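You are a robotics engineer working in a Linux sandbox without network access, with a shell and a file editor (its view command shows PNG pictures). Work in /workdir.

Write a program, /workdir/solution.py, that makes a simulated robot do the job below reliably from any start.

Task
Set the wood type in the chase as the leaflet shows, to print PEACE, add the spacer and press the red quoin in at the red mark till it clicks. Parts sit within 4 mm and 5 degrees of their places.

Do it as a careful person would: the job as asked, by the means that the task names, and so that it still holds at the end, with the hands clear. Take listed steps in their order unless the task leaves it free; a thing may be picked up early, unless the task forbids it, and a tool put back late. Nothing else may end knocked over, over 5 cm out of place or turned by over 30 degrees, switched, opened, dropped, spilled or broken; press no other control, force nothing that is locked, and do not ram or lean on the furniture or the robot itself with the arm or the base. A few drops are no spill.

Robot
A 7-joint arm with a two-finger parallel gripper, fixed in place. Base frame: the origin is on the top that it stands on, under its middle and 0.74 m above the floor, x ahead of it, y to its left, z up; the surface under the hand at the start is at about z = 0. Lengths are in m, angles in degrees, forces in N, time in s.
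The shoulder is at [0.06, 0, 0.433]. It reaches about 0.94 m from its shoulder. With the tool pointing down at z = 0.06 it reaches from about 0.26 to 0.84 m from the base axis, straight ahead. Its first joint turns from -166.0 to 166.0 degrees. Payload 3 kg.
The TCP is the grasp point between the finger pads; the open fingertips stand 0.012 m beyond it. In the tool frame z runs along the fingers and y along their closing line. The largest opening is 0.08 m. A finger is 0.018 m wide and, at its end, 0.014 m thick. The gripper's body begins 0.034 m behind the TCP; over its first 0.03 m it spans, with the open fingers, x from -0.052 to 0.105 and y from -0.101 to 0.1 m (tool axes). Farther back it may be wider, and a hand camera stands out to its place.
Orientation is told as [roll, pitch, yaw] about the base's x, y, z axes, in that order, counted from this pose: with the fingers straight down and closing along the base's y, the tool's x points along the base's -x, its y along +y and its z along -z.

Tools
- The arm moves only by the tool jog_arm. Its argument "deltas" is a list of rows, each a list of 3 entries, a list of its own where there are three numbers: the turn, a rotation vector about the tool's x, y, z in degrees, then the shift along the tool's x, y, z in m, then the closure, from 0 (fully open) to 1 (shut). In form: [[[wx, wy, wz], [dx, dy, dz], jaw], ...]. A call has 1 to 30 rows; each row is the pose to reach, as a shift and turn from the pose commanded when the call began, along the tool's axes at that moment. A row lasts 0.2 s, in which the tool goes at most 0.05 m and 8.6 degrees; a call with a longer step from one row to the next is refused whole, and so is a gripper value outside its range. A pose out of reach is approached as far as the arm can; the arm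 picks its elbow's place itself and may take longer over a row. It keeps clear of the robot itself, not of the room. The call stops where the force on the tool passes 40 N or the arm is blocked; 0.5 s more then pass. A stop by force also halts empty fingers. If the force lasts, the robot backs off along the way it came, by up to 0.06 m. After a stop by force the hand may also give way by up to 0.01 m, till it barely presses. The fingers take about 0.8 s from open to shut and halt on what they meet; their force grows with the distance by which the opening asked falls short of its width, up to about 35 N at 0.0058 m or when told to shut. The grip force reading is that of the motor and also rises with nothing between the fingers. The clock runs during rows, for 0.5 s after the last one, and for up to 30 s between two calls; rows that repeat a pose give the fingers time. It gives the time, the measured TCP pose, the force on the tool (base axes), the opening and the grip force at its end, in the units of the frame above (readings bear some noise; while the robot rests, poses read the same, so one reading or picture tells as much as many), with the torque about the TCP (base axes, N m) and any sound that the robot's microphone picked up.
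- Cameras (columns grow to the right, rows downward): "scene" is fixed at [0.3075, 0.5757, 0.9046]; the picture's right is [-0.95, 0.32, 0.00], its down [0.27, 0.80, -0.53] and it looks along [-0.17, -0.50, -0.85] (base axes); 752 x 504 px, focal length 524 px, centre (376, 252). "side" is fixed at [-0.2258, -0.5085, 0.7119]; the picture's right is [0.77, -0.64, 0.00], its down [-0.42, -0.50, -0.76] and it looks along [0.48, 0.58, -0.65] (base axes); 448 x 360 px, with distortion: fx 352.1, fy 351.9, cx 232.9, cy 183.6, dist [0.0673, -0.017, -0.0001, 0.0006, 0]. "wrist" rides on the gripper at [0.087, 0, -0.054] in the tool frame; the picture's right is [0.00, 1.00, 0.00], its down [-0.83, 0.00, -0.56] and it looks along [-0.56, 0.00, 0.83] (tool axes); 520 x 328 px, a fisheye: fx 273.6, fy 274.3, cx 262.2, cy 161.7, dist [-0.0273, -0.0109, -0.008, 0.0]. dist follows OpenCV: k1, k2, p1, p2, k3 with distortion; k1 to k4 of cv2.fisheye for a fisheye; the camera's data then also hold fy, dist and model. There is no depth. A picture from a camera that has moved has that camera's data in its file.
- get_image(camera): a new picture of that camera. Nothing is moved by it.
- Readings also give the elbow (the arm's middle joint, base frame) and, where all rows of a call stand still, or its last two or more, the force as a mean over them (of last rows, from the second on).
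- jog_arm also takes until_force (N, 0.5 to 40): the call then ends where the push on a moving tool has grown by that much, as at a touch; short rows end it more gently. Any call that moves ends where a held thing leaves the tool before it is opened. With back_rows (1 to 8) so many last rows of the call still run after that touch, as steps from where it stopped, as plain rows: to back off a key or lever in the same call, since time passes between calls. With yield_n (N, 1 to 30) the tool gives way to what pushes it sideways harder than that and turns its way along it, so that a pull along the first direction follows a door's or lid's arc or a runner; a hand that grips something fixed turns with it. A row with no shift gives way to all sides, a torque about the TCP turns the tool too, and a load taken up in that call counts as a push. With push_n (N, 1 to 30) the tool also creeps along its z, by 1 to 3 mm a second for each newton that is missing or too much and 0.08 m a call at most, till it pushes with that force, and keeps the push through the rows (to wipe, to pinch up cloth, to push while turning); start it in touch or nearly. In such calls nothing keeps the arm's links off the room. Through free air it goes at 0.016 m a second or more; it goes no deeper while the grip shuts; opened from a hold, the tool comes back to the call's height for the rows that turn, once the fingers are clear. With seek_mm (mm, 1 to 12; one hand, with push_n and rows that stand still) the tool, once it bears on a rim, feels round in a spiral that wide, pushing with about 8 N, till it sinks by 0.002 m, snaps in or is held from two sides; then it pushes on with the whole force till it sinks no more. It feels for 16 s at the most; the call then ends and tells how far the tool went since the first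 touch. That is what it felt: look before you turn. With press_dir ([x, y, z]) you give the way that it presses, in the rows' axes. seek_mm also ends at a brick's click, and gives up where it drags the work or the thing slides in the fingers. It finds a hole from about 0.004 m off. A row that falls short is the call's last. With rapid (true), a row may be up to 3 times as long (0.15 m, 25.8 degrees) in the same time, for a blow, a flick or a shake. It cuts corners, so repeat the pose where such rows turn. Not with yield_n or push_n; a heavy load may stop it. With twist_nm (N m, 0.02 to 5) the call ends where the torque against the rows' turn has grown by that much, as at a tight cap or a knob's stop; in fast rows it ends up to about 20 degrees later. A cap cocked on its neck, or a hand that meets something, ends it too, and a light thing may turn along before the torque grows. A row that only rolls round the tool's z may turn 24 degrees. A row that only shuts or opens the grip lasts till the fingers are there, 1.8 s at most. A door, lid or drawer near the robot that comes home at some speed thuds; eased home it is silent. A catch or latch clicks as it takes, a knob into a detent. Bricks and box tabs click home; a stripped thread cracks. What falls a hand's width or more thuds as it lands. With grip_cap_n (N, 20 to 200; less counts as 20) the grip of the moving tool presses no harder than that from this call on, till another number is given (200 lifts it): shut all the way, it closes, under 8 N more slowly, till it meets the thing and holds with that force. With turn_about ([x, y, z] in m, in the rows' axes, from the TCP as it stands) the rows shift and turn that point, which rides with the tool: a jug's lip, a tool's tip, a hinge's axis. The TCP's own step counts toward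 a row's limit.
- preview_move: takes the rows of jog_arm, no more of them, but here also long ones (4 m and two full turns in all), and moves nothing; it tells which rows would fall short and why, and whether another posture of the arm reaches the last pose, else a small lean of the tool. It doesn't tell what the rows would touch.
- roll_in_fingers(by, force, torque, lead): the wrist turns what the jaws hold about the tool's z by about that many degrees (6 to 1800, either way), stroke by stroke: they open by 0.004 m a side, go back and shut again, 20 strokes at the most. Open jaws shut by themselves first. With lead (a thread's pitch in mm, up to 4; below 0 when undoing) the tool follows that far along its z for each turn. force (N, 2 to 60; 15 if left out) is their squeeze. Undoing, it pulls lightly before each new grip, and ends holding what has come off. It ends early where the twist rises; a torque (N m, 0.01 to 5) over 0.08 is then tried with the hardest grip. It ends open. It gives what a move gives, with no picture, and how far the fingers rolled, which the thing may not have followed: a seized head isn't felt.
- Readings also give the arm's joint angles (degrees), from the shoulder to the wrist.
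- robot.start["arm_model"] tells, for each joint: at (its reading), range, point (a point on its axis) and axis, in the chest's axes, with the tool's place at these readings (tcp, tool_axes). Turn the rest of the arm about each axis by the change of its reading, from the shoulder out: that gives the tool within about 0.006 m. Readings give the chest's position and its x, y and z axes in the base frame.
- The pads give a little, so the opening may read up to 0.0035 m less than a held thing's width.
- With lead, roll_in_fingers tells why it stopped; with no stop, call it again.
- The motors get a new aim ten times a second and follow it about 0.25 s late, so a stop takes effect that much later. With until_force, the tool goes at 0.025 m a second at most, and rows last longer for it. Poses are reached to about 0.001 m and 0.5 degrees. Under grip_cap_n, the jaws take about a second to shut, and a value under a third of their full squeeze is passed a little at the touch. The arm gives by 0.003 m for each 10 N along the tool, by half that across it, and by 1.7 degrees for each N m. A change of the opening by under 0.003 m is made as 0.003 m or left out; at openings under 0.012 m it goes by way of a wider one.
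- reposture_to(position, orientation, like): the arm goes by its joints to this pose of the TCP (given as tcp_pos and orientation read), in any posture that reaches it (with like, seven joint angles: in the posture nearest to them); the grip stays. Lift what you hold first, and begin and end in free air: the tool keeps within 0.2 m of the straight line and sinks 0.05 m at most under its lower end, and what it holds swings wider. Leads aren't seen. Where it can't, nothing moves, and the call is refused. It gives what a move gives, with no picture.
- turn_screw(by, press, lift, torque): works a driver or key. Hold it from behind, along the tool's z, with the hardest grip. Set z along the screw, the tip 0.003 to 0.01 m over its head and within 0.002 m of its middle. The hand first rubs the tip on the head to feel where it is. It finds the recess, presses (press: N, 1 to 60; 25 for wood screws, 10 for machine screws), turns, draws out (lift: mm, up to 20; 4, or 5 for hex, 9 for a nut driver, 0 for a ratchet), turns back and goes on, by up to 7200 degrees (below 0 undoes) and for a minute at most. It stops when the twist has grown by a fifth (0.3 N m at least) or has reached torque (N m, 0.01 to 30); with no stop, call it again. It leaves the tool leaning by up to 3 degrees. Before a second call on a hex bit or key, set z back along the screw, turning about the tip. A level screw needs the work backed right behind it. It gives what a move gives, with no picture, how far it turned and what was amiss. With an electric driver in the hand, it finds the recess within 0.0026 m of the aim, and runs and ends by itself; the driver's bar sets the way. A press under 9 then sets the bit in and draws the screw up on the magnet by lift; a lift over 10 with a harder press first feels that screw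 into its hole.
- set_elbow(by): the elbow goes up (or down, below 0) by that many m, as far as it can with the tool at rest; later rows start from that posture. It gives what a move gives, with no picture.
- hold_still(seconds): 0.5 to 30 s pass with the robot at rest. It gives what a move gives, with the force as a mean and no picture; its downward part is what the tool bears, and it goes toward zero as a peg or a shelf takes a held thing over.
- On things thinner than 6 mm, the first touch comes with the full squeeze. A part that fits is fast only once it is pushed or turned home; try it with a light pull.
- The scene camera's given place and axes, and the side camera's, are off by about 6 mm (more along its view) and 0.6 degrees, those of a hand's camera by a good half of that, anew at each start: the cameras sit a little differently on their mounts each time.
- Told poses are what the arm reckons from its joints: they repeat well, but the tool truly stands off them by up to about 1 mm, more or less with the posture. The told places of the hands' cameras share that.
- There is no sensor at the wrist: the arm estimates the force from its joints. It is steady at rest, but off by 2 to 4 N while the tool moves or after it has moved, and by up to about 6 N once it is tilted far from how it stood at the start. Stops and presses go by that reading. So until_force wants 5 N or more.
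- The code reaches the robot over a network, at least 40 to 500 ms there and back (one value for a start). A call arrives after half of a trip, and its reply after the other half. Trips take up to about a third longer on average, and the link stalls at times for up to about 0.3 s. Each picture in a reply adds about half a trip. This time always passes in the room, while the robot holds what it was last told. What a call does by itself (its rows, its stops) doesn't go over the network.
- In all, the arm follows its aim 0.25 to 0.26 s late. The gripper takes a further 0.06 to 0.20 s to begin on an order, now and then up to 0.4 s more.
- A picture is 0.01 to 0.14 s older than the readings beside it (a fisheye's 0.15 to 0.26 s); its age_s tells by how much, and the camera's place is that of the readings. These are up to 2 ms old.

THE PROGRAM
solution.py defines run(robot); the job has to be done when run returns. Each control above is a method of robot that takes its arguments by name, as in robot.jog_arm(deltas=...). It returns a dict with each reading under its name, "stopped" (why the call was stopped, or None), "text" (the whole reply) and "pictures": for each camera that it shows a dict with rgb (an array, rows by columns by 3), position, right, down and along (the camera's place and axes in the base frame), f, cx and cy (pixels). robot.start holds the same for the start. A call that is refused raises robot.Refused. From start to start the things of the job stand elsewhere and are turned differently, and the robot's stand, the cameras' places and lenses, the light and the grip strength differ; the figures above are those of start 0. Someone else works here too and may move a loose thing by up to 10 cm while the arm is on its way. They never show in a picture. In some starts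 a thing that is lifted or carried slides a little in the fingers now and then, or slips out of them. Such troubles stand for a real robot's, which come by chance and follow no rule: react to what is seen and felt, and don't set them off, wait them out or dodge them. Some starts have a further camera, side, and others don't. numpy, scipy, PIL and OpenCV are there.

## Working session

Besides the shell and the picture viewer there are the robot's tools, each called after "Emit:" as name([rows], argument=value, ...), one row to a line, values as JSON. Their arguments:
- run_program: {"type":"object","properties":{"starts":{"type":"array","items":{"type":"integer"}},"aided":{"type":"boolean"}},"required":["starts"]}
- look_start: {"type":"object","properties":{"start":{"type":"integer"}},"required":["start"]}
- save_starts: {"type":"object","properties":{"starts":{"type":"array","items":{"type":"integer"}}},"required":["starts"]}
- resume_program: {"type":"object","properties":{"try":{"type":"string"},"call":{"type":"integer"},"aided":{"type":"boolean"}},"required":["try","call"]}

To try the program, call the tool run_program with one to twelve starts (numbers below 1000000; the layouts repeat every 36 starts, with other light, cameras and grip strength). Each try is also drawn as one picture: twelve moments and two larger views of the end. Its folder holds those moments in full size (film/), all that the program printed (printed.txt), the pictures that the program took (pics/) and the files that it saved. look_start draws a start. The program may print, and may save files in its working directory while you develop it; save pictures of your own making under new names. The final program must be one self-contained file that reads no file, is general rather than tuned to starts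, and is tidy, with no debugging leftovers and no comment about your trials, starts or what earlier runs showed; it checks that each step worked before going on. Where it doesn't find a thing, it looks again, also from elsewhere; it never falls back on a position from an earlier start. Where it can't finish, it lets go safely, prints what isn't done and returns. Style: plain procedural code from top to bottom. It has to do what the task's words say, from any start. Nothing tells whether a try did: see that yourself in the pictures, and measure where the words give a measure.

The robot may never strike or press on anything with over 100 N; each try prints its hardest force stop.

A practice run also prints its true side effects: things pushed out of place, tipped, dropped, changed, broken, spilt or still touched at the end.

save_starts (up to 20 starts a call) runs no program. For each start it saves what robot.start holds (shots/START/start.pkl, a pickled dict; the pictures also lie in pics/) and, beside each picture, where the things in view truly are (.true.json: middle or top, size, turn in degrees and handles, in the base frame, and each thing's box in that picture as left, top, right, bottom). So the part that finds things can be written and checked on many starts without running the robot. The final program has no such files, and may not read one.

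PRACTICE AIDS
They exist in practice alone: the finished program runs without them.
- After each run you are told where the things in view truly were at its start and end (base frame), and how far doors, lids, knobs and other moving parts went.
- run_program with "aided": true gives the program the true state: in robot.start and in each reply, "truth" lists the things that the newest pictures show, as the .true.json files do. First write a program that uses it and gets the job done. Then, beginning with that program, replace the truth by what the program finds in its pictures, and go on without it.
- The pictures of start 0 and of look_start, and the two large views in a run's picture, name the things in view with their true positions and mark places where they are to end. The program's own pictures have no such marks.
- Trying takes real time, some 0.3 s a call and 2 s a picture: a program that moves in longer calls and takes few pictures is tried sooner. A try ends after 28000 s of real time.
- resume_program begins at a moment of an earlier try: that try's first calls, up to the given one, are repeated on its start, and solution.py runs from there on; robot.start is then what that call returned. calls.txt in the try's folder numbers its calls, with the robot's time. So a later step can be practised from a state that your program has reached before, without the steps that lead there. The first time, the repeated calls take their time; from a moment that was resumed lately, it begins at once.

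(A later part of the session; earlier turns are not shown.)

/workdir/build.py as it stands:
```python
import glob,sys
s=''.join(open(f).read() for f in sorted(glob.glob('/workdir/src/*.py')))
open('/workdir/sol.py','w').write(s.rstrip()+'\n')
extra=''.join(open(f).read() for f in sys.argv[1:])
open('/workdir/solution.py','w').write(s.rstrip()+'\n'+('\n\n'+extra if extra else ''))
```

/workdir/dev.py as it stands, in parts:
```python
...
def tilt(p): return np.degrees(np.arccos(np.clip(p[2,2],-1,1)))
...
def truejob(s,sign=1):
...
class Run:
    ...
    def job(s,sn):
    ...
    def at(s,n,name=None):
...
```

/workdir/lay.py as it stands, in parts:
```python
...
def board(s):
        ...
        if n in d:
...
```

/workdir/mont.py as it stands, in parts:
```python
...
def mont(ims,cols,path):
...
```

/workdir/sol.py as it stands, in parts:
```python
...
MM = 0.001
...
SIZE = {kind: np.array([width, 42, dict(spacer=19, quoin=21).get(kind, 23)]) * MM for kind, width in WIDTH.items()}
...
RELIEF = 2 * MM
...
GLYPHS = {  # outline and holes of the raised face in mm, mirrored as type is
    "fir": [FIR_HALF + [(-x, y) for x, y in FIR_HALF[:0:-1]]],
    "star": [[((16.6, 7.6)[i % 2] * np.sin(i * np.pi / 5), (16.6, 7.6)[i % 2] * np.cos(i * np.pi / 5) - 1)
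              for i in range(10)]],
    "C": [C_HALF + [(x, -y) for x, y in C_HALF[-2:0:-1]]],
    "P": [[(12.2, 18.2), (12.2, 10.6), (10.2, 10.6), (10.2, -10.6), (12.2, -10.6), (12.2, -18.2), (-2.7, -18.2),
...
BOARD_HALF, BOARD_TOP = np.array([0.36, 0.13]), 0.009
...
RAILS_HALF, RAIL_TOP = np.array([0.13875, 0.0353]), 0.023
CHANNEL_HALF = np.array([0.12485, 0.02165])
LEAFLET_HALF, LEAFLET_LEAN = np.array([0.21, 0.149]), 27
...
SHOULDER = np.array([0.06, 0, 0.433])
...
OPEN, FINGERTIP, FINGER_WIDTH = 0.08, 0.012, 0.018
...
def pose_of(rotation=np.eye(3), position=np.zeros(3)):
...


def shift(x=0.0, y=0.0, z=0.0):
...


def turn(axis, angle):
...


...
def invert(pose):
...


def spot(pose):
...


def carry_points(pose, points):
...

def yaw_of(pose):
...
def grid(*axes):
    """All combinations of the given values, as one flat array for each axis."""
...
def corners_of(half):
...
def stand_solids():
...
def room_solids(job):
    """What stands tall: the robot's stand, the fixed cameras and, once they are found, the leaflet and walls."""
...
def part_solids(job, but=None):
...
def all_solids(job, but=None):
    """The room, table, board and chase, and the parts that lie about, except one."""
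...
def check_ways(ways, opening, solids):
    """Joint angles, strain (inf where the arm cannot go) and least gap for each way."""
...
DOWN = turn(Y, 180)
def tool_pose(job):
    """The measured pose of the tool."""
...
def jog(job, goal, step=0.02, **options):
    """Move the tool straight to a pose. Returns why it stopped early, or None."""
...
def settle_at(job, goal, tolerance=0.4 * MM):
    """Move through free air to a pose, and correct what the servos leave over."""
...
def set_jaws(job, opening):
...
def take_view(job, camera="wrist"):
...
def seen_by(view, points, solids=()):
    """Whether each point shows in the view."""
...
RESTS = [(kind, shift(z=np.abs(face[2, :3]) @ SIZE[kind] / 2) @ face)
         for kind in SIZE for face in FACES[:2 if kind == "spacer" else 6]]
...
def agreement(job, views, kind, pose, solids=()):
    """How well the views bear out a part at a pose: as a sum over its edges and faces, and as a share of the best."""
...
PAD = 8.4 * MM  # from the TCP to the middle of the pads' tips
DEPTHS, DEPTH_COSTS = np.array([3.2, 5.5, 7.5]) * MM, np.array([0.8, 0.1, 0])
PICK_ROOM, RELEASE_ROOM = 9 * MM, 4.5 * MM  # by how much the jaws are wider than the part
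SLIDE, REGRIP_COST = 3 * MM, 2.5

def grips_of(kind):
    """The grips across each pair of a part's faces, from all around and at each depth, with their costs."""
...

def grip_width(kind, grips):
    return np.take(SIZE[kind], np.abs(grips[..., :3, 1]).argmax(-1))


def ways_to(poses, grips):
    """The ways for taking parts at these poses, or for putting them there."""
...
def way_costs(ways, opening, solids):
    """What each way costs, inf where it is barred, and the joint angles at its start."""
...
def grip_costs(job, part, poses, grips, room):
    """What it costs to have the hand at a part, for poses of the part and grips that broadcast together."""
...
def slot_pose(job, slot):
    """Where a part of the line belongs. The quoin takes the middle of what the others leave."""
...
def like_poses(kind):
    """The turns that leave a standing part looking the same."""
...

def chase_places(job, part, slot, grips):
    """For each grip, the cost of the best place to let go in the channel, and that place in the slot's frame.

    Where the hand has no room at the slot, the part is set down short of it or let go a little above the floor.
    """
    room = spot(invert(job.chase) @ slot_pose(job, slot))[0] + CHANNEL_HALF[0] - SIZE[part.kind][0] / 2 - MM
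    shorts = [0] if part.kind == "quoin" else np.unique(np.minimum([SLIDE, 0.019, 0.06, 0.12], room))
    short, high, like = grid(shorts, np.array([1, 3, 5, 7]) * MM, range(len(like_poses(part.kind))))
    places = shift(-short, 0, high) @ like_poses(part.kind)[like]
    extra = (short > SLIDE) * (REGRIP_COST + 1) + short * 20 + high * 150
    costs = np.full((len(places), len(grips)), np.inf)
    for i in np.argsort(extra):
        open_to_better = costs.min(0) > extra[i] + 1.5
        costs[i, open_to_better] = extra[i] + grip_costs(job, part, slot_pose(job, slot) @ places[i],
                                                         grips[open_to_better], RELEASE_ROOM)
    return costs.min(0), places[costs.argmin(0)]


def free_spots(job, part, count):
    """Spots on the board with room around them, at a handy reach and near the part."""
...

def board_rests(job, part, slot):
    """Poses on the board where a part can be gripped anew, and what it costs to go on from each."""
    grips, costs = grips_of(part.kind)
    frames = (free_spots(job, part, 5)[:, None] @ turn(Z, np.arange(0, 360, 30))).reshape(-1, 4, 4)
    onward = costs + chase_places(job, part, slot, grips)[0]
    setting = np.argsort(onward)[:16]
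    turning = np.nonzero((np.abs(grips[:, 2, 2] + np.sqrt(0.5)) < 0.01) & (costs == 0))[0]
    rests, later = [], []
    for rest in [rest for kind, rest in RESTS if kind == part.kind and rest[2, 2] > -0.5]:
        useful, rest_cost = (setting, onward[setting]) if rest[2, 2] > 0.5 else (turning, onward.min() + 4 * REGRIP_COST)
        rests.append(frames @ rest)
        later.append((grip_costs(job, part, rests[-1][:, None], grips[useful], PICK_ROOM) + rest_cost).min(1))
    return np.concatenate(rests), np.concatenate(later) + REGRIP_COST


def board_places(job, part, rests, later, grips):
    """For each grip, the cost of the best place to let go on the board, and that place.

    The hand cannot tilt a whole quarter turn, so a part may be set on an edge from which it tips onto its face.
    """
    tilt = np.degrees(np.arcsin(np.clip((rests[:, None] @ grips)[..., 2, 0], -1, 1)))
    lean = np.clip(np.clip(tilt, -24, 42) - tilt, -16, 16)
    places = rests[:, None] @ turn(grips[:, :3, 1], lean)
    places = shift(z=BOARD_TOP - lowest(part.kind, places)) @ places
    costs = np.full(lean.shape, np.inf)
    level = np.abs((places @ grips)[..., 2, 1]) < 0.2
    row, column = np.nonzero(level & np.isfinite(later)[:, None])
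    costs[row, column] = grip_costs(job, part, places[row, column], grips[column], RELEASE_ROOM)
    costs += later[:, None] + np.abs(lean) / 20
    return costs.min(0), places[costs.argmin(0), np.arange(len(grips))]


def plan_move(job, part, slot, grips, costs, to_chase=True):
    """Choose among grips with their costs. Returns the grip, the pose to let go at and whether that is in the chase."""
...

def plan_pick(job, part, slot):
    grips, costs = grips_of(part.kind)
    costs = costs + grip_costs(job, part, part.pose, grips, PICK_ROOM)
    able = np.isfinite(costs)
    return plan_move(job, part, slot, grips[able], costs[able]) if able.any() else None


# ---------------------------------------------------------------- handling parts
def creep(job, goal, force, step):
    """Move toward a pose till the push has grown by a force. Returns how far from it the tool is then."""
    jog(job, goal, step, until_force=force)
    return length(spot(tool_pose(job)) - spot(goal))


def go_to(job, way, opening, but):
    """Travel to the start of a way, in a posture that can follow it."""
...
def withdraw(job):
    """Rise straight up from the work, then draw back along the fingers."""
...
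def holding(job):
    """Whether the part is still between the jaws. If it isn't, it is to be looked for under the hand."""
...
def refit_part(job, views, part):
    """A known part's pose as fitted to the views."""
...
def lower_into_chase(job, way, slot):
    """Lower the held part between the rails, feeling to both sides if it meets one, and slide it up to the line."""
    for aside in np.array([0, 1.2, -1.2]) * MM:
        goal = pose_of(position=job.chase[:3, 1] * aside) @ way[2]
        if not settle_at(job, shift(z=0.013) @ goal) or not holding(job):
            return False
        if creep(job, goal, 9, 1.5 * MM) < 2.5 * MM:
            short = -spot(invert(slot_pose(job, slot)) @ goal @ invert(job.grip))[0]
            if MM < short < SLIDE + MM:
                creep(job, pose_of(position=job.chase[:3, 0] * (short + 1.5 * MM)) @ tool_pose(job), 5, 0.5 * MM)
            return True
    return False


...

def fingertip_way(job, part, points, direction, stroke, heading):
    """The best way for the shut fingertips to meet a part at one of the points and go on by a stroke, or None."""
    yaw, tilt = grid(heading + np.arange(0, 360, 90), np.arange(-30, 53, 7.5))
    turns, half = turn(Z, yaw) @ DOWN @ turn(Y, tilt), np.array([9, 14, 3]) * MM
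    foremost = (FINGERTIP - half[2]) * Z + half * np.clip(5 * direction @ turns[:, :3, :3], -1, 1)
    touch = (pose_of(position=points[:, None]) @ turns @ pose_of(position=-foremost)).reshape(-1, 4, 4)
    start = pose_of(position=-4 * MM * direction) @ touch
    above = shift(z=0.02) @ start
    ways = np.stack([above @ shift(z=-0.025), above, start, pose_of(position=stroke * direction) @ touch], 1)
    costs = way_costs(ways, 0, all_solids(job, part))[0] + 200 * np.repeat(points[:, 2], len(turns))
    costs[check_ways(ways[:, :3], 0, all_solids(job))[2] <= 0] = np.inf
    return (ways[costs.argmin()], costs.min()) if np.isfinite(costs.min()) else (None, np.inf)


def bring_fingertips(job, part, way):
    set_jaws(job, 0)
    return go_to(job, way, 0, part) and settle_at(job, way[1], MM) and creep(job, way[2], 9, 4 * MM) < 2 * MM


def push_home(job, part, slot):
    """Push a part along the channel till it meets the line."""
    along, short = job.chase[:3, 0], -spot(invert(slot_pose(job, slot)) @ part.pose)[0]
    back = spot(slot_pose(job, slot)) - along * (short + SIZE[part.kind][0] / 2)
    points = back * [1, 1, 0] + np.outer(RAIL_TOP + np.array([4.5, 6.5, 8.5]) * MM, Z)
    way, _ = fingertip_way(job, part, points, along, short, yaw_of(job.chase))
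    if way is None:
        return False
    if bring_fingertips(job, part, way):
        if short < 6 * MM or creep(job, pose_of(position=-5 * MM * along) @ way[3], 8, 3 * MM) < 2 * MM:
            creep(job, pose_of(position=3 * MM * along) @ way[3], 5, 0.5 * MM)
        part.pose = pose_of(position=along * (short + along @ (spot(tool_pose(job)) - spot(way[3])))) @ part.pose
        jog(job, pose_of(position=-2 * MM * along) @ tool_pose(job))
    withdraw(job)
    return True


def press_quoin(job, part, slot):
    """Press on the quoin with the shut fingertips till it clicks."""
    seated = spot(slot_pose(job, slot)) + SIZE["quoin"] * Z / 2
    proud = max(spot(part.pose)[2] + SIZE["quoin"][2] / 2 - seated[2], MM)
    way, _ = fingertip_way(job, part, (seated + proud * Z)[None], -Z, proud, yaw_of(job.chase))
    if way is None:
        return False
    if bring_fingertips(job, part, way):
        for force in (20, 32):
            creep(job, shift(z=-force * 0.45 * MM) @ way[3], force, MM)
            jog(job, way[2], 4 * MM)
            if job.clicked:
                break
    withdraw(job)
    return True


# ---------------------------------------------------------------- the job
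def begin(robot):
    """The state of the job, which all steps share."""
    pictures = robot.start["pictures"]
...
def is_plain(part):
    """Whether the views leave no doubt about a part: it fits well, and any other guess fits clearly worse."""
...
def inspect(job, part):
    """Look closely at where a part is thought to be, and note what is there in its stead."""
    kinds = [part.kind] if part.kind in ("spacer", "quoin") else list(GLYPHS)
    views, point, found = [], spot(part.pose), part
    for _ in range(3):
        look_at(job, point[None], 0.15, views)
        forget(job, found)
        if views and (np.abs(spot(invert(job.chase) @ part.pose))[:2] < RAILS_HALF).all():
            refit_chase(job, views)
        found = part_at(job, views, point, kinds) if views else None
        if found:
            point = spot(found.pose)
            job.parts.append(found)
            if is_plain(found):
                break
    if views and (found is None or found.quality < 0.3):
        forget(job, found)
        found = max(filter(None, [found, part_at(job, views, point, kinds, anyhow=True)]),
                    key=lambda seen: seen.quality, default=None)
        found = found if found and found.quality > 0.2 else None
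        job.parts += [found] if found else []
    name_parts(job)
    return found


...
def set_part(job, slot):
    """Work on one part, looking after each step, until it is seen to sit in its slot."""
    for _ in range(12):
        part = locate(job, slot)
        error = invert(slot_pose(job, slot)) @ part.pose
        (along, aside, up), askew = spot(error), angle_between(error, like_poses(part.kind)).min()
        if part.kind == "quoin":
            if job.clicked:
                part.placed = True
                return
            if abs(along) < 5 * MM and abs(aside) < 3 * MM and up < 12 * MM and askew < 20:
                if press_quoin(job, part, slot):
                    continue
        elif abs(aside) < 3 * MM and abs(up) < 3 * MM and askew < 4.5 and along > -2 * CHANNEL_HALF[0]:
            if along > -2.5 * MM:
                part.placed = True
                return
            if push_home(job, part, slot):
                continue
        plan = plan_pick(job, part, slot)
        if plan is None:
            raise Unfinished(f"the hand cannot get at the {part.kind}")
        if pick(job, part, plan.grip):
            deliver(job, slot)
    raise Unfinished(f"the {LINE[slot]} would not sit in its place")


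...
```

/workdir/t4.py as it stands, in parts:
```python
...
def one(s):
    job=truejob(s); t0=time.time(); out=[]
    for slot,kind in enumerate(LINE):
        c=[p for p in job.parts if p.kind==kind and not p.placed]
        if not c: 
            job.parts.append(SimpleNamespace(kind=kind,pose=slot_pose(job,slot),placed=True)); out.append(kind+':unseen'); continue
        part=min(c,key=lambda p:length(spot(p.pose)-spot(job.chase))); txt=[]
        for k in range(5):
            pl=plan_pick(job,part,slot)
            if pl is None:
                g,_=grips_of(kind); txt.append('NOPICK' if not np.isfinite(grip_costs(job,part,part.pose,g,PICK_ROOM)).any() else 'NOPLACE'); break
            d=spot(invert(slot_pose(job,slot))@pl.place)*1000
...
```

View /workdir/v/a.jpg

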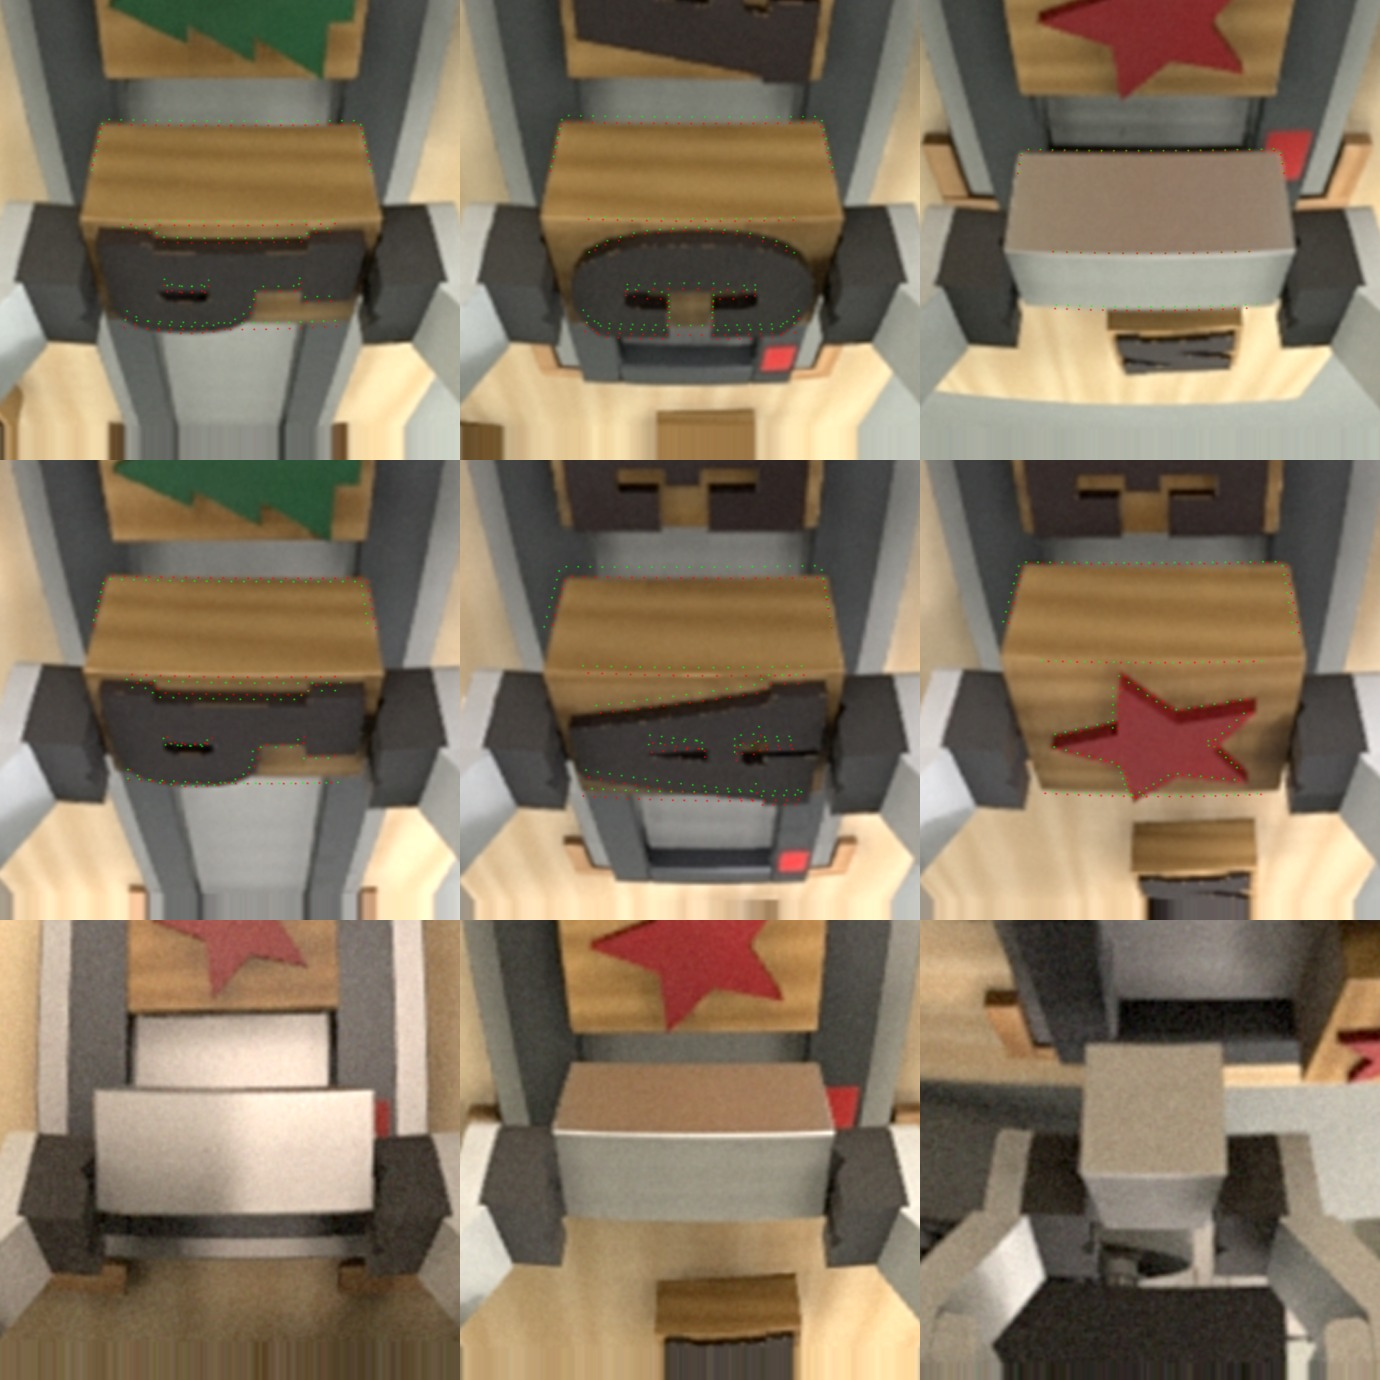

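```bash
cd /workdir && grep -h "FAILED\|STOP\|REFUSED\|HEARD\|refit_chase: False" runs/018*/log.txt | cut -c1-130 | sort | uniq -c | sort -rn | head -40; grep -h measure_grip runs/018_start{12,28,11}/log.txt | cut -c16-120; cat > t5.py <<'EOF'
from dev import *
for d,n in (('018_start8',502),('018_start12',484)):
    R=Run(d); j=R.at(n,'inspect>'); part=[p for p in j.parts if p.kind=='quoin'][0]
    g,c=grips_of('quoin'); print(np.isfinite(grip_costs(j,part,part.pose,g,PICK_ROOM)).sum(), chase_places(j,part,8,g)[0].min())
    print([(p.kind,(spot(invert(j.chase)@p.pose)*1000).round(1).tolist()) for p in j.parts if p.placed][-2:], j.chase[2,3])
    for h in (7,8,9,11): print(h,grip_costs(j,part,shift(z=h*MM)@slot_pose(j,8),g,RELEASE_ROOM).min())
EOF
python3 t5.py
```

```text
      2   travel: FAILED
      2   go_to: FAILED
      1   # 723 HEARD snap jog_arm [0.2, 2.4, -0.7]
      1   # 62 STOP reposture_to the held thing left the tool; the commanded pose is now the measured o [1.9, -0.4, 0.3]
      1   # 61 STOP jog_arm stopped in row 5: the held thing left the tool; the commanded pose is  [1.5, 1.1, -1.0]
      1   # 547 HEARD snap jog_arm [-0.2, 0.5, 1.0]
      1   # 523 HEARD snap jog_arm [-1.8, -1.7, 2.7]
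      1   # 475 HEARD snap jog_arm [1.5, 1.6, 1.9]
      1   # 407 HEARD snap jog_arm [-0.2, -0.4, 0.2]
      1   # 196 STOP jog_arm stopped in row 4: the held thing left the tool; the commanded pose is  [2.8, 1.3, -0.5]
      1   # 194 STOP jog_arm stopped in row 1: the held thing left the tool; the commanded pose is  [0.5, 0.9, -2.3]
      1   # 144 STOP reposture_to the held thing left the tool; the commanded pose is now the measured o [1.0, 0.8, -1.2]
 [0.0, -0.2, -0.5] [0.1, -0.1, -0.3] q0.60| true fir orna d[0.6, -0.3, 0.3] y0 t0
 [1.5, 0.3, 0.7] [0.5, -2.0, 0.3] q0.64| true letter p d[1.4, -0.3, 1.4] y-0 t0
 [1.4, 0.1, -1.1] [0.2, -2.2, 0.2] q0.62| true letter e d[2.1, 0.2, 1.5] y-0 t0
 [-1.1, 0.3, -0.5] [0.0, -2.3, 0.7] q0.51| true letter a d[0.2, 0.1, -0.4] y-1 t0
 [-0.3, 0.8, -1.2] [0.9, -3.4, 0.1] q0.51| true letter c d[-0.3, 0.5, 1.1] y-1 t0
 [-2.0, 0.3, 5.7] [-0.2, -2.7, -0.0] q0.59| true letter e d[-0.4, 0.2, 0.6] y0 t2
 [-1.4, 0.5, 4.1] [-0.1, -2.3, -0.4] q0.52| true letter e d[0.5, 0.9, 0.9] y0 t4
 [-1.0, 0.3, -0.1] [0.5, -0.2, 0.5] q0.58| true star orn d[1.1, -1.6, -1.3] y-1 t1
 [-0.3, 0.3, -0.5] [-0.3, -0.4, -0.3] q0.56| true star orn d[-0.4, 0.7, -0.1] y0 t0
 [1.5, 0.3, -1.0] [0.6, 0.3, 1.2] q0.69| true spacer b d[0.2, 1.0, 0.7] y-0 t0
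 [-0.7, -0.3, 0.5] [0.5, 0.2, 0.2] q0.54| true fir orna d[0.7, -0.5, -0.1] y0 t0
 [0.4, 0.4, -0.9] [0.6, -1.5, 0.4] q0.64| true letter p d[0.3, -0.1, 0.5] y-1 t0
 [0.5, 0.4, -0.6] [0.6, -1.0, -0.1] q0.60| true letter e d[0.4, -1.0, 0.4] y0 t1
 [0.1, 0.5, 0.4] [0.1, -0.9, 0.6] q0.55| true letter a d[0.2, -0.8, 1.0] y-0 t0
 [-0.0, -0.4, -1.1] [0.3, -2.9, -0.3] q0.54| true letter c d[-0.4, -0.4, 1.1] y0 t0
 [1.0, -0.2, -0.8] [0.2, -2.4, -0.1] q0.59| true letter e d[-0.2, -0.5, 0.4] y0 t0
 [0.1, 0.4, -0.1] [0.6, 1.0, 0.4] q0.65| true star orn d[-1.0, -0.6, -0.1] y-0 t0
 [0.4, 0.4, 1.6] [-0.3, -4.9, -0.2] q0.74| true spacer b d[0.5, -0.4, 1.4] y-2 t87
 [-2.7, 0.0, 3.7] [-0.1, 7.8, 0.1] q0.90| true spring q d[1.1, 0.8, -4.6] y-0 t16
 [-0.6, -0.0, 1.1] [-0.0, -0.2, 0.0] q0.87| true spring q d[-1.0, -0.4, -0.0] y156 t89
 [-0.1, -0.2, -0.0] [-0.2, 0.0, -0.0] q0.95| true spring q d[0.5, -0.7, 0.1] y0 t16
 [-0.2, -0.4, -0.2] [0.2, 0.5, 0.4] q0.88| true spring q d[0.0, -0.9, -0.3] y-0 t1
 [0.7, 0.1, -0.6] [-0.3, 0.0, -0.6] q0.59| true fir orna d[1.1, 0.2, 0.6] y0 t0
 [0.2, -0.0, -1.3] [0.8, -1.1, 0.3] q0.57| true letter p d[0.7, -0.0, 0.7] y-1 t0
 [-0.3, -0.1, -1.1] [-0.2, -2.6, -0.3] q0.66| true letter e d[-0.2, -0.4, 0.7] y0 t0
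 [0.2, -0.0, -1.0] [-0.4, -1.2, -0.5] q0.52| true letter a d[0.4, -0.2, 1.3] y1 t0
 [-0.3, -0.1, -1.3] [-0.2, -2.9, -0.2] q0.55| true letter c d[0.9, 0.1, 0.6] y-1 t0
 [-0.4, 0.2, -1.4] [0.1, -2.4, 0.1] q0.59| true letter e d[0.0, 0.5, 1.3] y0 t0
 [-1.0, 0.0, -0.1] [-0.4, -0.9, -0.3] q0.62| true star orn d[0.3, -0.2, 0.3] y0 t0
 [0.4, -0.0, -0.9] [-0.1, -1.8, -0.1] q0.78| true spacer b d[1.0, -0.3, 0.3] y-180 t0
 [-0.5, 0.0, -0.3] [-0.2, 0.2, 0.2] q0.96| true spring q d[0.6, -0.8, 0.0] y-0 t16
 [1.2, 0.0, -1.2] [-0.2, -0.9, 0.2] q0.92| true spring q d[1.2, 0.4, 1.1] y-0 t0
95 inf
[('star', [-69.1, 0.3, 23.9]), ('spacer', [-95.5, -0.0, 22.6])] 0.0003868457047281565
7 inf
8 2.306414562726891
9 1.6980381648182907
11 1.1240099933671313
126 inf
[('star', [-68.9, 0.0, 24.4]), ('spacer', [-98.0, 0.3, 22.9])] -0.0004313994576514145
7 inf
8 2.3651848263191266
9 1.7560732958208392
11 1.1434521034055536
```

```bash
cd /workdir && cat >> dev.py <<'EOF'
def plot(job,centre,half=.16,px=440,mark=None,extra=()):
    im=np.full((px,px,3),255,np.uint8); F=invert(pose_of(job.board[:3,:3],centre))
    def uv(P): q=carry_points(F,P); return np.c_[px/2+q[:,0]/half*px/2,px/2-q[:,1]/half*px/2]
    def box(pose,h,col,t=1): cv2.polylines(im,[cv2.convexHull(uv(carry_points(pose,corners_of(np.array(h)))).astype(np.int32))],True,col,t,16)
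    box(job.board,(*BOARD_HALF,0),(0,160,220)); box(job.chase,(*RAILS_HALF,0),(0,0,0)); box(job.chase,(*CHANNEL_HALF,0),(0,0,0)); box(*stand_solids()[0][:2],(200,0,0),2); box(job.leaflet,(*LEAFLET_HALF,0),(0,150,0))
    for r in (.25,.8): cv2.circle(im,tuple(uv(SHOULDER[None])[0].astype(int).tolist()),int(r/half*px/2),(200,200,200))
    for p in job.parts:
        box(p.pose,SIZE[p.kind]/2,(0,0,255) if p is mark else (90,90,90)); cv2.putText(im,f"{p.kind}{tilt(p.pose):.0f}",tuple((uv(spot(p.pose)[None])[0]+[-14,4]).astype(int).tolist()),0,.4,(0,0,0))
    for pose,h in extra: box(pose,h,(200,0,200))
    return im
EOF
cat > t5.py <<'EOF'
from dev import *
ims=[]
for s,k in ((1,'E'),(2,'P'),(3,'fir'),(4,'A'),(21,'P'),(25,'fir'),(32,'fir')):
    j=truejob(s); g,c=grips_of(k)
    for p in j.parts:
        if p.kind==k and not np.isfinite(grip_costs(j,p,p.pose,g,PICK_ROOM)).any():
            print(s,k,[np.isfinite(grip_costs(j,p,p.pose,g,r*MM)).sum() for r in (7,5,3)],spot(p.pose))
            ims.append(plot(j,spot(p.pose),mark=p)); cv2.putText(ims[-1],str(s),(5,20),0,.7,(0,0,0))
for s in (25,34):
    j=truejob(s); ims.append(plot(j,spot(slot_pose(j,7)),.25)); print(s,spot(invert(j.chase)@stand_solids()[0][0]@shift(.173,np.array([-.173,.173]))),yaw_of(j.chase))
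mont(ims,3,'v/a.jpg')
EOF
python3 t5.py
```

```text
1 E [np.int64(0), np.int64(0), np.int64(0)] [0.186 0.039 0.021]
2 P [np.int64(0), np.int64(0), np.int64(0)] [ 0.422 -0.032  0.017]
3 fir [np.int64(0), np.int64(30), np.int64(30)] [0.422 0.277 0.017]
4 A [np.int64(0), np.int64(0), np.int64(0)] [0.077 0.416 0.019]
21 P [np.int64(0), np.int64(0), np.int64(0)] [ 0.423 -0.117  0.017]
25 fir [np.int64(0), np.int64(0), np.int64(0)] [0.376 0.208 0.019]
32 fir [np.int64(0), np.int64(0), np.int64(25)] [0.529 0.082 0.018]
25 [[ 0.09050967 -0.21496046  0.087     ]
 [-0.15414928  0.02969848  0.087     ]] -45.0
34 [[ 0.09050967 -0.21496046  0.087     ]
 [-0.15414928  0.02969848  0.087     ]] -45.0
```

View /workdir/v/a.jpg

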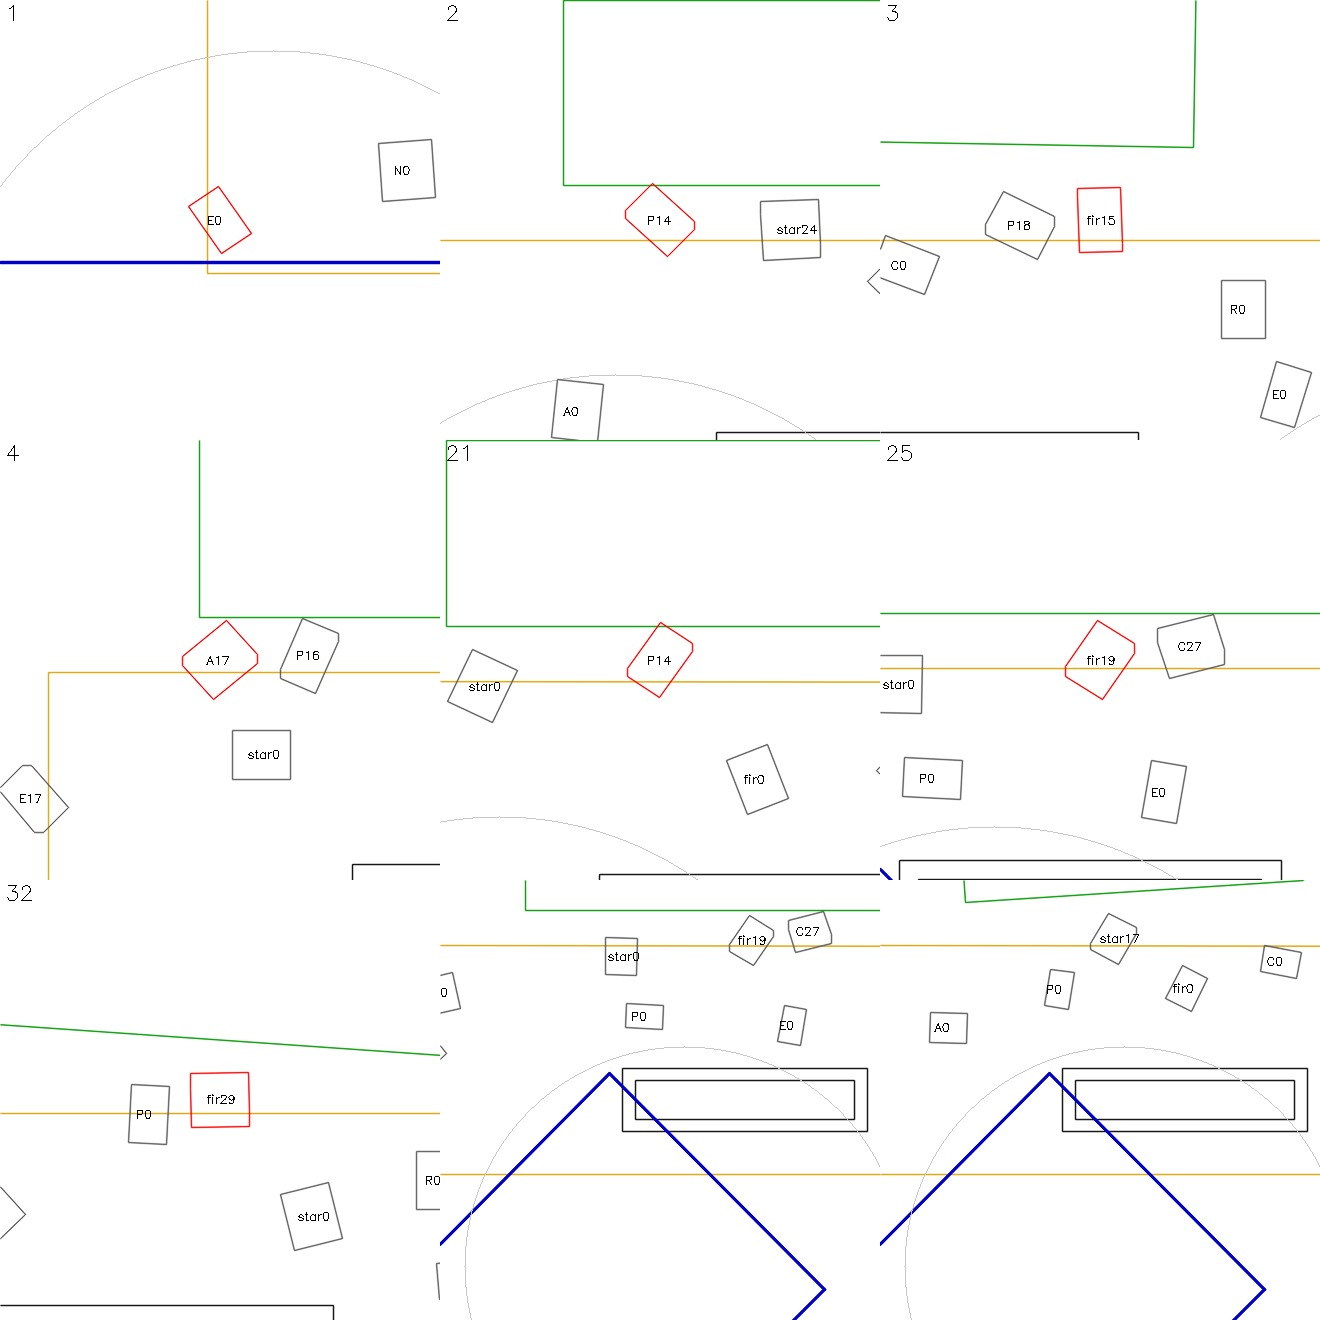

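```bash
cd /workdir && cat > ed.py <<'EOF'
import glob
def sub(a,b,count=1):
    hits=[f for f in glob.glob('/workdir/src/*.py') if a in open(f).read()]
    assert len(hits)==1,(a,hits); s=open(hits[0]).read(); assert s.count(a)==count,(a,s.count(a)); open(hits[0],'w').write(s.replace(a,b))
def setdef(name,text):
    """replace a top-level def (text may hold several defs, or be empty)"""
    hits=[f for f in glob.glob('/workdir/src/*.py') if f'\ndef {name}(' in '\n'+open(f).read()]
    assert len(hits)==1,(name,hits); s=open(hits[0]).read(); i=('\n'+s).index(f'\ndef {name}('); j=s.find('\n\n\n',i); j=len(s) if j<0 else j+3
    open(hits[0],'w').write(s[:i]+(text.strip('\n')+'\n\n\n' if text.strip() else '')+s[j:])
EOF
python3 - <<'EOF'
from ed import *
setdef('grip_width','''
def askew_grips(part):
    """Level grips from any side, which hold a part by its edges where the hand cannot get square to its faces."""
    yaw, tilt, depth = grid(np.arange(0, 360, 7.5), np.arange(-30, 53, 7.5), DEPTHS[1:])
    frames = invert(pose_of(part.pose[:3, :3])) @ turn(Z, yaw) @ DOWN @ turn(Y, tilt)
    grips = sink_grips(part.kind, frames, depth)
    return grips, (skew_of(grips) / 15) ** 2


def skew_of(grips):
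    return np.degrees(np.arccos(np.minimum(np.abs(grips[..., :3, 1]).max(-1), 1)))


def grip_width(kind, grips):
    return np.abs(grips[..., :3, 1]) @ SIZE[kind]
''')
setdef('grips_of','''
def sink_grips(kind, frames, depths):
    """Grips that point at a part's middle as the frames do, with the pads that deep in its body."""
    relief = RELIEF * Z * (kind in GLYPHS)
    to_face = ((SIZE[kind] - relief) / 2 / (np.abs(frames[..., :3, 2]) + 1e-9)).min(-1)
    return pose_of(position=-relief / 2) @ frames @ shift(z=depths - to_face - PAD)


def square_grips(kind):
    """The grips across each pair of a part's faces, from all around and at each depth, with their costs."""
    across = np.array([turn(Z, angle) for angle in (0, 180, 90, -90)] + [turn(X, 90), turn(X, -90)])
    frames = (across[:, None] @ DOWN @ turn(Y, np.arange(0, 360, 7.5))).reshape(-1, 1, 4, 4)
    return sink_grips(kind, frames, DEPTHS).reshape(-1, 4, 4), np.tile(DEPTH_COSTS, len(frames))
''')
setdef('chase_places','''
def chase_places(job, part, slot, grips):
    """For each grip, the cost of the best place to let go in the channel, and that place in the slot's frame.

    Where the hand has no room at the slot, the part is set down short of it or let go a little above the floor.
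    """
    room = spot(invert(job.chase) @ slot_pose(job, slot))[0] + CHANNEL_HALF[0] - SIZE[part.kind][0] / 2 - MM
    shorts = [0] if part.kind == "quoin" else np.unique(np.minimum([SLIDE, 0.019, 0.06, 0.12], room))
    highs = np.arange(1, 14 if part.kind == "quoin" else 8, 2) * MM
    short, high, like = grid(shorts, highs, range(len(like_poses(part.kind))))
    places = shift(-short, 0, high) @ like_poses(part.kind)[like]
    extra = (short > SLIDE) * (REGRIP_COST + 1) + short * 20 + high * 200
    costs = np.full((len(places), len(grips)), np.inf)
    for i in np.argsort(extra):
        open_to_better = (costs.min(0) > extra[i] + 1) & (skew_of(grips) < 5)
        costs[i, open_to_better] = extra[i] + grip_costs(job, part, slot_pose(job, slot) @ places[i],
                                                         grips[open_to_better], RELEASE_ROOM)
    return costs.min(0) + 3 * (1 - grips[:, 2, 2] ** 2), places[costs.argmin(0)]
''')
setdef('board_rests','''
def board_rests(job, part, slot):
    """Poses on the board where a part can be gripped anew, and what it costs to go on from each."""
    grips, costs = square_grips(part.kind)
    frames = (free_spots(job, part, 5)[:, None] @ turn(Z, np.arange(0, 360, 30))).reshape(-1, 4, 4)
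    onward = np.minimum(costs + chase_places(job, part, slot, grips)[0], DEAD_END)
    setting = np.argsort(onward)[:16]
    turning = np.nonzero((np.abs(np.abs(grips[:, 2, 2]) - np.sqrt(0.5)) < 0.01) & (costs == 0))[0]
    rests, later = [], []
    for rest in [rest for kind, rest in RESTS if kind == part.kind]:
        quarters = 1 - round(rest[2, 2])
        useful = turning[grips[turning, 2, 2] * (quarters - 1.5) > 0] if quarters else setting
        rest_cost = onward.min() + 4 * REGRIP_COST * quarters if quarters else onward[setting]
        rests.append(frames @ rest)
        later.append((grip_costs(job, part, rests[-1][:, None], grips[useful], PICK_ROOM) + rest_cost).min(1))
    return np.concatenate(rests), np.minimum(np.concatenate(later), 2 * DEAD_END) + REGRIP_COST
''')
sub('''    costs = np.full(lean.shape, np.inf)
    level = np.abs((places @ grips)[..., 2, 1]) < 0.2
    row, column = np.nonzero(level & np.isfinite(later)[:, None])
    costs[row, column] = grip_costs(job, part, places[row, column], grips[column], RELEASE_ROOM)
    costs += later[:, None] + np.abs(lean) / 20
''','''    costs = grip_costs(job, part, places, grips, RELEASE_ROOM) + later[:, None] + np.abs(lean) / 20
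''')
setdef('plan_pick','''
def plan_pick(job, part, slot):
    """Plan with square grips and room to spare if there are any, else with less room, else with askew grips."""
    square = square_grips(part.kind)
    for (grips, costs), room in ((square, PICK_ROOM), (square, 5 * MM), (askew_grips(part), 5 * MM)):
        costs = costs + grip_costs(job, part, part.pose, grips, room)
        able = np.argsort(costs)[:min(np.isfinite(costs).sum(), 150)]
        plan = plan_move(job, part, slot, grips[able], costs[able]) if len(able) else None
        if plan:
            plan.opening = min(grip_width(part.kind, plan.grip) + room, OPEN)
            return plan
    return None
''')
sub("SLIDE, REGRIP_COST = 3 * MM, 2.5","SLIDE = 3 * MM  # how far short of its slot a part is lowered\nREGRIP_COST, DEAD_END = 2.5, 40")
setdef('pick','''
def pick(job, part, plan):
    """Take a part after a last look from just above it. Returns whether it is held."""
    set_jaws(job, plan.opening)
    if not go_to(job, ways_to(part.pose, plan.grip), plan.opening, part):
        return False
    view, solids = take_view(job), room_solids(job) + part_solids(job, part)
    part.pose = refit_part(job, [view] + part.views, part)
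    in_sight = seen_by(view, spot(part.pose)[None], solids)[0]
    if in_sight and agreement(job, [view], part.kind, part.pose, solids)[1] < 0.1:
        return False
    way = ways_to(part.pose, plan.grip)
    if settle_at(job, way[1]) and creep(job, way[2], 10, 4 * MM) < 2.5 * MM:
        face_to_face = SIZE[part.kind][np.abs(plan.grip[:3, 1]).argmax()]
        if face_to_face - 5 * MM < set_jaws(job, 0) < grip_width(part.kind, plan.grip) + 3 * MM:
            in_tool = invert(tool_pose(job)) @ part.pose
            in_tool[1, 3] = 0
            job.held, job.grip = part, invert(in_tool)
        else:
            set_jaws(job, plan.opening + 4 * MM)
    jog(job, way[1], 0.008)
    jog(job, way[0])
    return holding(job)
''')
sub("pick(job, part, plan.grip)","pick(job, part, plan)")
setdef('fingertip_way','''
def finger_way(job, part, touches, direction, stroke, opening):
    """Of the tool poses that touch a part, the best to come down beside it and then push it by a stroke, or None."""
    start = pose_of(position=-4 * MM * direction) @ touches
    above = shift(z=0.02) @ start
    ways = np.stack([above @ shift(z=-0.025), above, start, pose_of(position=stroke * direction) @ touches], 1)
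    costs = way_costs(ways, opening, all_solids(job, part))[0] + 200 * touches[:, 2, 3]
    costs[check_ways(ways[:, :3], opening, all_solids(job))[2] <= 0] = np.inf
    return ways[costs.argmin()] if np.isfinite(costs.min()) else None
''')
setdef('bring_fingertips','''
def bring_fingers(job, part, way, opening):
    set_jaws(job, opening)
    return go_to(job, way, opening, part) and settle_at(job, way[1], MM) and creep(job, way[2], 9, 4 * MM) < 2 * MM
''')
setdef('push_home','''
def push_home(job, part, slot):
    """Push a part along the channel till it meets the line. Returns whether the hand has room for that.

    The pad of one open finger pushes, since rubber keeps the part from rolling; the other passes over the line.
    """
    along, short = job.chase[:3, 0], -spot(invert(slot_pose(job, slot)) @ part.pose)[0]
    back = spot(invert(job.chase) @ part.pose)[0] - SIZE[part.kind][0] / 2
    side, tilt, height = grid([-1, 1], np.arange(-30, 53, 7.5), np.array([4, 5.5, 7, 8.5]) * MM)
    touches = (job.chase @ shift(back, 0, RAIL_TOP + height) @ turn(Y, -12) @ turn(Z, 90 * side) @ DOWN
               @ turn(Y, tilt) @ shift(0, -side * OPEN / 2, -FINGERTIP))
    way = finger_way(job, part, touches, along, short, OPEN)
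    if way is None:
        return False
    if bring_fingers(job, part, way, OPEN):
        if short < 6 * MM or creep(job, pose_of(position=-5 * MM * along) @ way[3], 8, 3 * MM) < 2 * MM:
            creep(job, pose_of(position=3 * MM * along) @ way[3], 5, 0.5 * MM)
        part.pose = pose_of(position=along * (short + along @ (spot(tool_pose(job)) - spot(way[3])))) @ part.pose
        jog(job, pose_of(position=-3 * MM * along) @ tool_pose(job))
    withdraw(job)
    return True
''')
setdef('press_quoin','''
def press_quoin(job, part, slot):
    """Press on the quoin with the shut fingertips till it clicks. Returns whether the hand has room for that."""
    top = slot_pose(job, slot) @ shift(z=SIZE["quoin"][2] / 2)
    proud = max(spot(part.pose)[2] + SIZE["quoin"][2] / 2 - top[2, 3], MM)
    yaw, tilt = grid(np.arange(0, 360, 90), np.arange(-30, 53, 7.5))
    touches = (top @ shift(z=proud) @ turn(Z, yaw) @ DOWN @ turn(Y, tilt)
               @ shift(np.sign(tilt) * FINGER_WIDTH / 2, 0, -FINGERTIP))
    way = finger_way(job, part, touches, -Z, proud, 0)
    if way is None:
        return False
    if bring_fingers(job, part, way, 0):
        for force in (20, 32):
            creep(job, shift(z=-force * 0.45 * MM) @ way[3], force, MM)
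            jog(job, way[2], 4 * MM)
            if job.clicked:
                break
    withdraw(job)
    return True
''')
sub('''                creep(job, pose_of(position=job.chase[:3, 0] * (short + 1.5 * MM)) @ tool_pose(job), 5, 0.5 * MM)
''','''                creep(job, pose_of(position=job.chase[:3, 0] * (short + 1.5 * MM)) @ tool_pose(job), 5, 0.5 * MM)
''')
sub('''    if views and (found is None or found.quality < 0.3):''','''    if views and (found is None or found.quality < 0.45 and not is_plain(found)):''')
EOF
sed -i 's/grips_of/square_grips/g' t4.py; python3 build.py && python3 -c "
from dev import *
for t in (20,-20): T=DOWN@turn(Y,t); print(t,T[:3,0].round(2),T[:3,2].round(2))
for side in (1,-1): print((turn(Z,90*side)@DOWN)[:3,1].round(1))
print((turn(Y,-12))[:3,0])
"; python3 t4.py
```

```text
20 [-0.94  0.    0.34] [-0.34  0.   -0.94]
-20 [-0.94  0.   -0.34] [ 0.34  0.   -0.94]
[-1.  0.  0.]
[1. 0. 0.]
[0.9781476  0.         0.20791169]
0 14s fir:y-0>x15[3,3] P:x-22[19,3] E:y-8>x22[19,3] A:x-0>x22[19,3] C:x-22[19,3] E:x-15[19,3] star:x-8[19,1] spacer:x-0[18,1] quoin:y52[-0,3]
1 8s fir:x-0[3,3] P:y-0 E:y-30>y-0 A:y-0 C:x-11>y-0 E:x37>y-0 star:y-0 spacer:y7[3,3] quoin:y8>y45>y7
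2 8s fir:y-0 P:y-8>y-0 E:y-0 A:x15>y-0 C:y-0 E:x-22>y7 star:y1[3,3] spacer:x-4[18,5] quoin:y-30>y-30>x15[-0,11]
3 2s fir:x15 P:y9 E:y-0 A:y-2 C:y-0 E:y25[3,5] star:y-0 spacer:y-2[3,3] quoin:y45>y-0
4 6s fir:y-0 P:x-8>y-0 E:y-0 A:x-0>y-0 C:x-16>y-0 E:y17>y-0 star:y-0 spacer:y-1[3,3] quoin:y-23>y-15
5 3s fir:x-0 P:x-9>y-0 E:y13 A:y-0 C:y-0 E:y-0 star:y-0 spacer:y-4 quoin:y-34>y-0
6 4s fir:y-0 P:y-0 E:y-0 A:y21>y-0 C:y-4[3,3] E:y-0 star:x-7>y-0 spacer:y9[3,3] quoin:y45>y-0
7 3s fir:x-0 P:y-0 E:y-15 A:y-0 C:x7[19,1] E:y-0 star:x-8>y-0 spacer:y-8[3,5] quoin:y-30>y-0
8 6s fir:x-7[3,3] P:x-7>y-0 E:y-0 A:y4 C:y22[3,3] E:y38>y-8 star:y-22[3,3] spacer:x15[18,3] quoin:y12>y-30>x15[-0,11]
9 4s fir:x-3 P:x3>y-0 E:y-0 A:y-0 C:y-0 E:y-0 star:y-0 spacer:y-0 quoin:z-0>y52>y-0
10 5s fir:x-11[3,3] P:y15[3,3] E:x-22>y15[3,3] A:y7 C:y8[3,7] E:y-23>y-0 star:y-0 spacer:y8 quoin:y-29>y-0
11 3s fir:y-0 P:y-0 E:y-0 A:y-0 C:y-0 E:y-0 star:y-0 spacer:y7[3,3] quoin:y52>y-0
12 5s fir:x-0 P:y-0 E:y7 A:y-10 C:y-0 E:y-8 star:x7>y22[3,3] spacer:x15[18,3] quoin:y-30>x15[-0,11]
13 5s fir:x19 P:y-0>y-38>y-0 E:y22>y0 A:x23>y-0 C:x18[19,1] E:y15 star:y-0 spacer:y-0 quoin:y52[-0,5]
14 9s fir:x22[3,3] P:x15[19,3] E:x15[19,3] A:x-8[19,1] C:x-0[19,1] E:y13 star:y-0 spacer:y-0 quoin:z-15>y45>y-0
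15 2s fir:x14 P:y-0 E:y-0 A:x15>y-0 C:y-0 E:y30[3,3] star:y-0 spacer:y-0 quoin:y45>y-0
16 2s fir:x-0 P:y-0 E:y-0 A:y-0 C:y-0 E:y-0 star:y-15 spacer:y-8[3,3] quoin:y52[-0,7]
17 3s fir:x6 P:y-0 E:y-0 A:y-0 C:x-0[19,1] E:y-8 star:y10 spacer:z-22>x37>y-0 quoin:y45>y-0
18 3s fir:y-0 P:y-0 E:y-0 A:y-0 C:y-0 E:x-15>y-0 star:y-0 spacer:y12[3,3] quoin:y45>y-0
19 5s fir:x-0 P:y-0 E:y22>y-0 A:x-26>y-0 C:y-0 E:y-0 star:x-7>y-0 spacer:y15[3,3] quoin:y7>y45>y-0
20 4s fir:y-0 P:x-7>y-0 E:x7[19,1] A:x-22>y-0 C:y-0 E:y-0 star:y-8 spacer:y-15[3,3] quoin:y45>y-15
21 9s fir:x-0 P:x-8>y-0 E:y-0 A:x-26>y-0 C:y-0 E:z-8>y37>y-8 star:x-0>y22[3,3] spacer:x15[18,3] quoin:y-26>x15[-0,11]
22 4s fir:x-0 P:y-0 E:y-0 A:y-0 C:y-0 E:y7 star:x-11>y-0 spacer:y-23>y-0 quoin:y52[-0,7]
23 3s fir:y-0 P:y-0 E:y-0 A:x-15>y-0 C:y-0 E:y20 star:y-0 spacer:y-0 quoin:y45>y-0
24 6s fir:y-0 P:y-0 E:y-0 A:x40>y-0 C:y-0 E:y-0 star:x14[19,1] spacer:z45>x37>y-0 quoin:z23>y-30>y-0
25 24s fir:x-0>x7 P:y-8>y7 E:y22[3,3] A:y-9[3,3] C:y-11>y30[3,3] E:x52[19,1] star:x-0>x52[19,1] spacer:x7>x-0>y-0>y-0>y-0>LOOP quoin:y-23>y-0>y-0>y-0>y-0>LOOP
26 3s fir:x-0 P:y-0 E:y7[3,3] A:y-0 C:y-0 E:y-15 star:y-0 spacer:y-0 quoin:z-0>y52>y-0
27 3s fir:y12 P:y-0 E:y-0 A:y-0 C:y-0 E:y-0 star:y-0 spacer:y22[3,5] quoin:y20>y45>y-0
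28 3s fir:y-0 P:y-0 E:y5 A:y-0 C:y-0 E:y-0 star:y-0 spacer:y45>y-0 quoin:y48>y7
29 3s fir:x-0 P:y-0 E:y-0 A:y-0 C:y-3 E:y-22[3,3] star:y19 spacer:y15[3,3] quoin:y-0>y52[-0,7]
30 3s fir:y-0 P:y-0 E:x35>y-0 A:y1 C:y7 E:y15[3,3] star:y22[3,3] spacer:y30[3,5] quoin:y-23>y30[-0,3]
31 2s fir:x-0 P:y-0 E:y-0 A:y-0 C:y-0 E:y-0 star:y-0 spacer:y-1 quoin:y45>y-0
32 3s fir:y-0>x0 P:x-0[19,1] E:y7 A:y-0 C:y-0 E:y32>y0 star:y-0 spacer:y22[3,5] quoin:y45>y-0
33 4s fir:x-0 P:x-8>y-0 E:y-8 A:x7[19,1] C:y-0 E:y-7 star:y-0 spacer:y-0 quoin:z7>y45>y-0
34 25s fir:y7 P:x-0>y7 E:x-0>y22[3,3] A:y-0>y22[3,3] C:y30[3,3] E:x6>x52[19,1] star:x-7>x52[19,1] spacer:x7>x-0>y-0>y-0>y-0>LOOP quoin:y-0>y-0>y-0>y-0>y-0>LOOP
35 6s fir:y0>x-0 P:y34>y-0 E:y-0 A:x7[19,1] C:y-17>y0 E:y-8[3,5] star:y-0 spacer:y-0 quoin:z-0>y52[-0,7]
```

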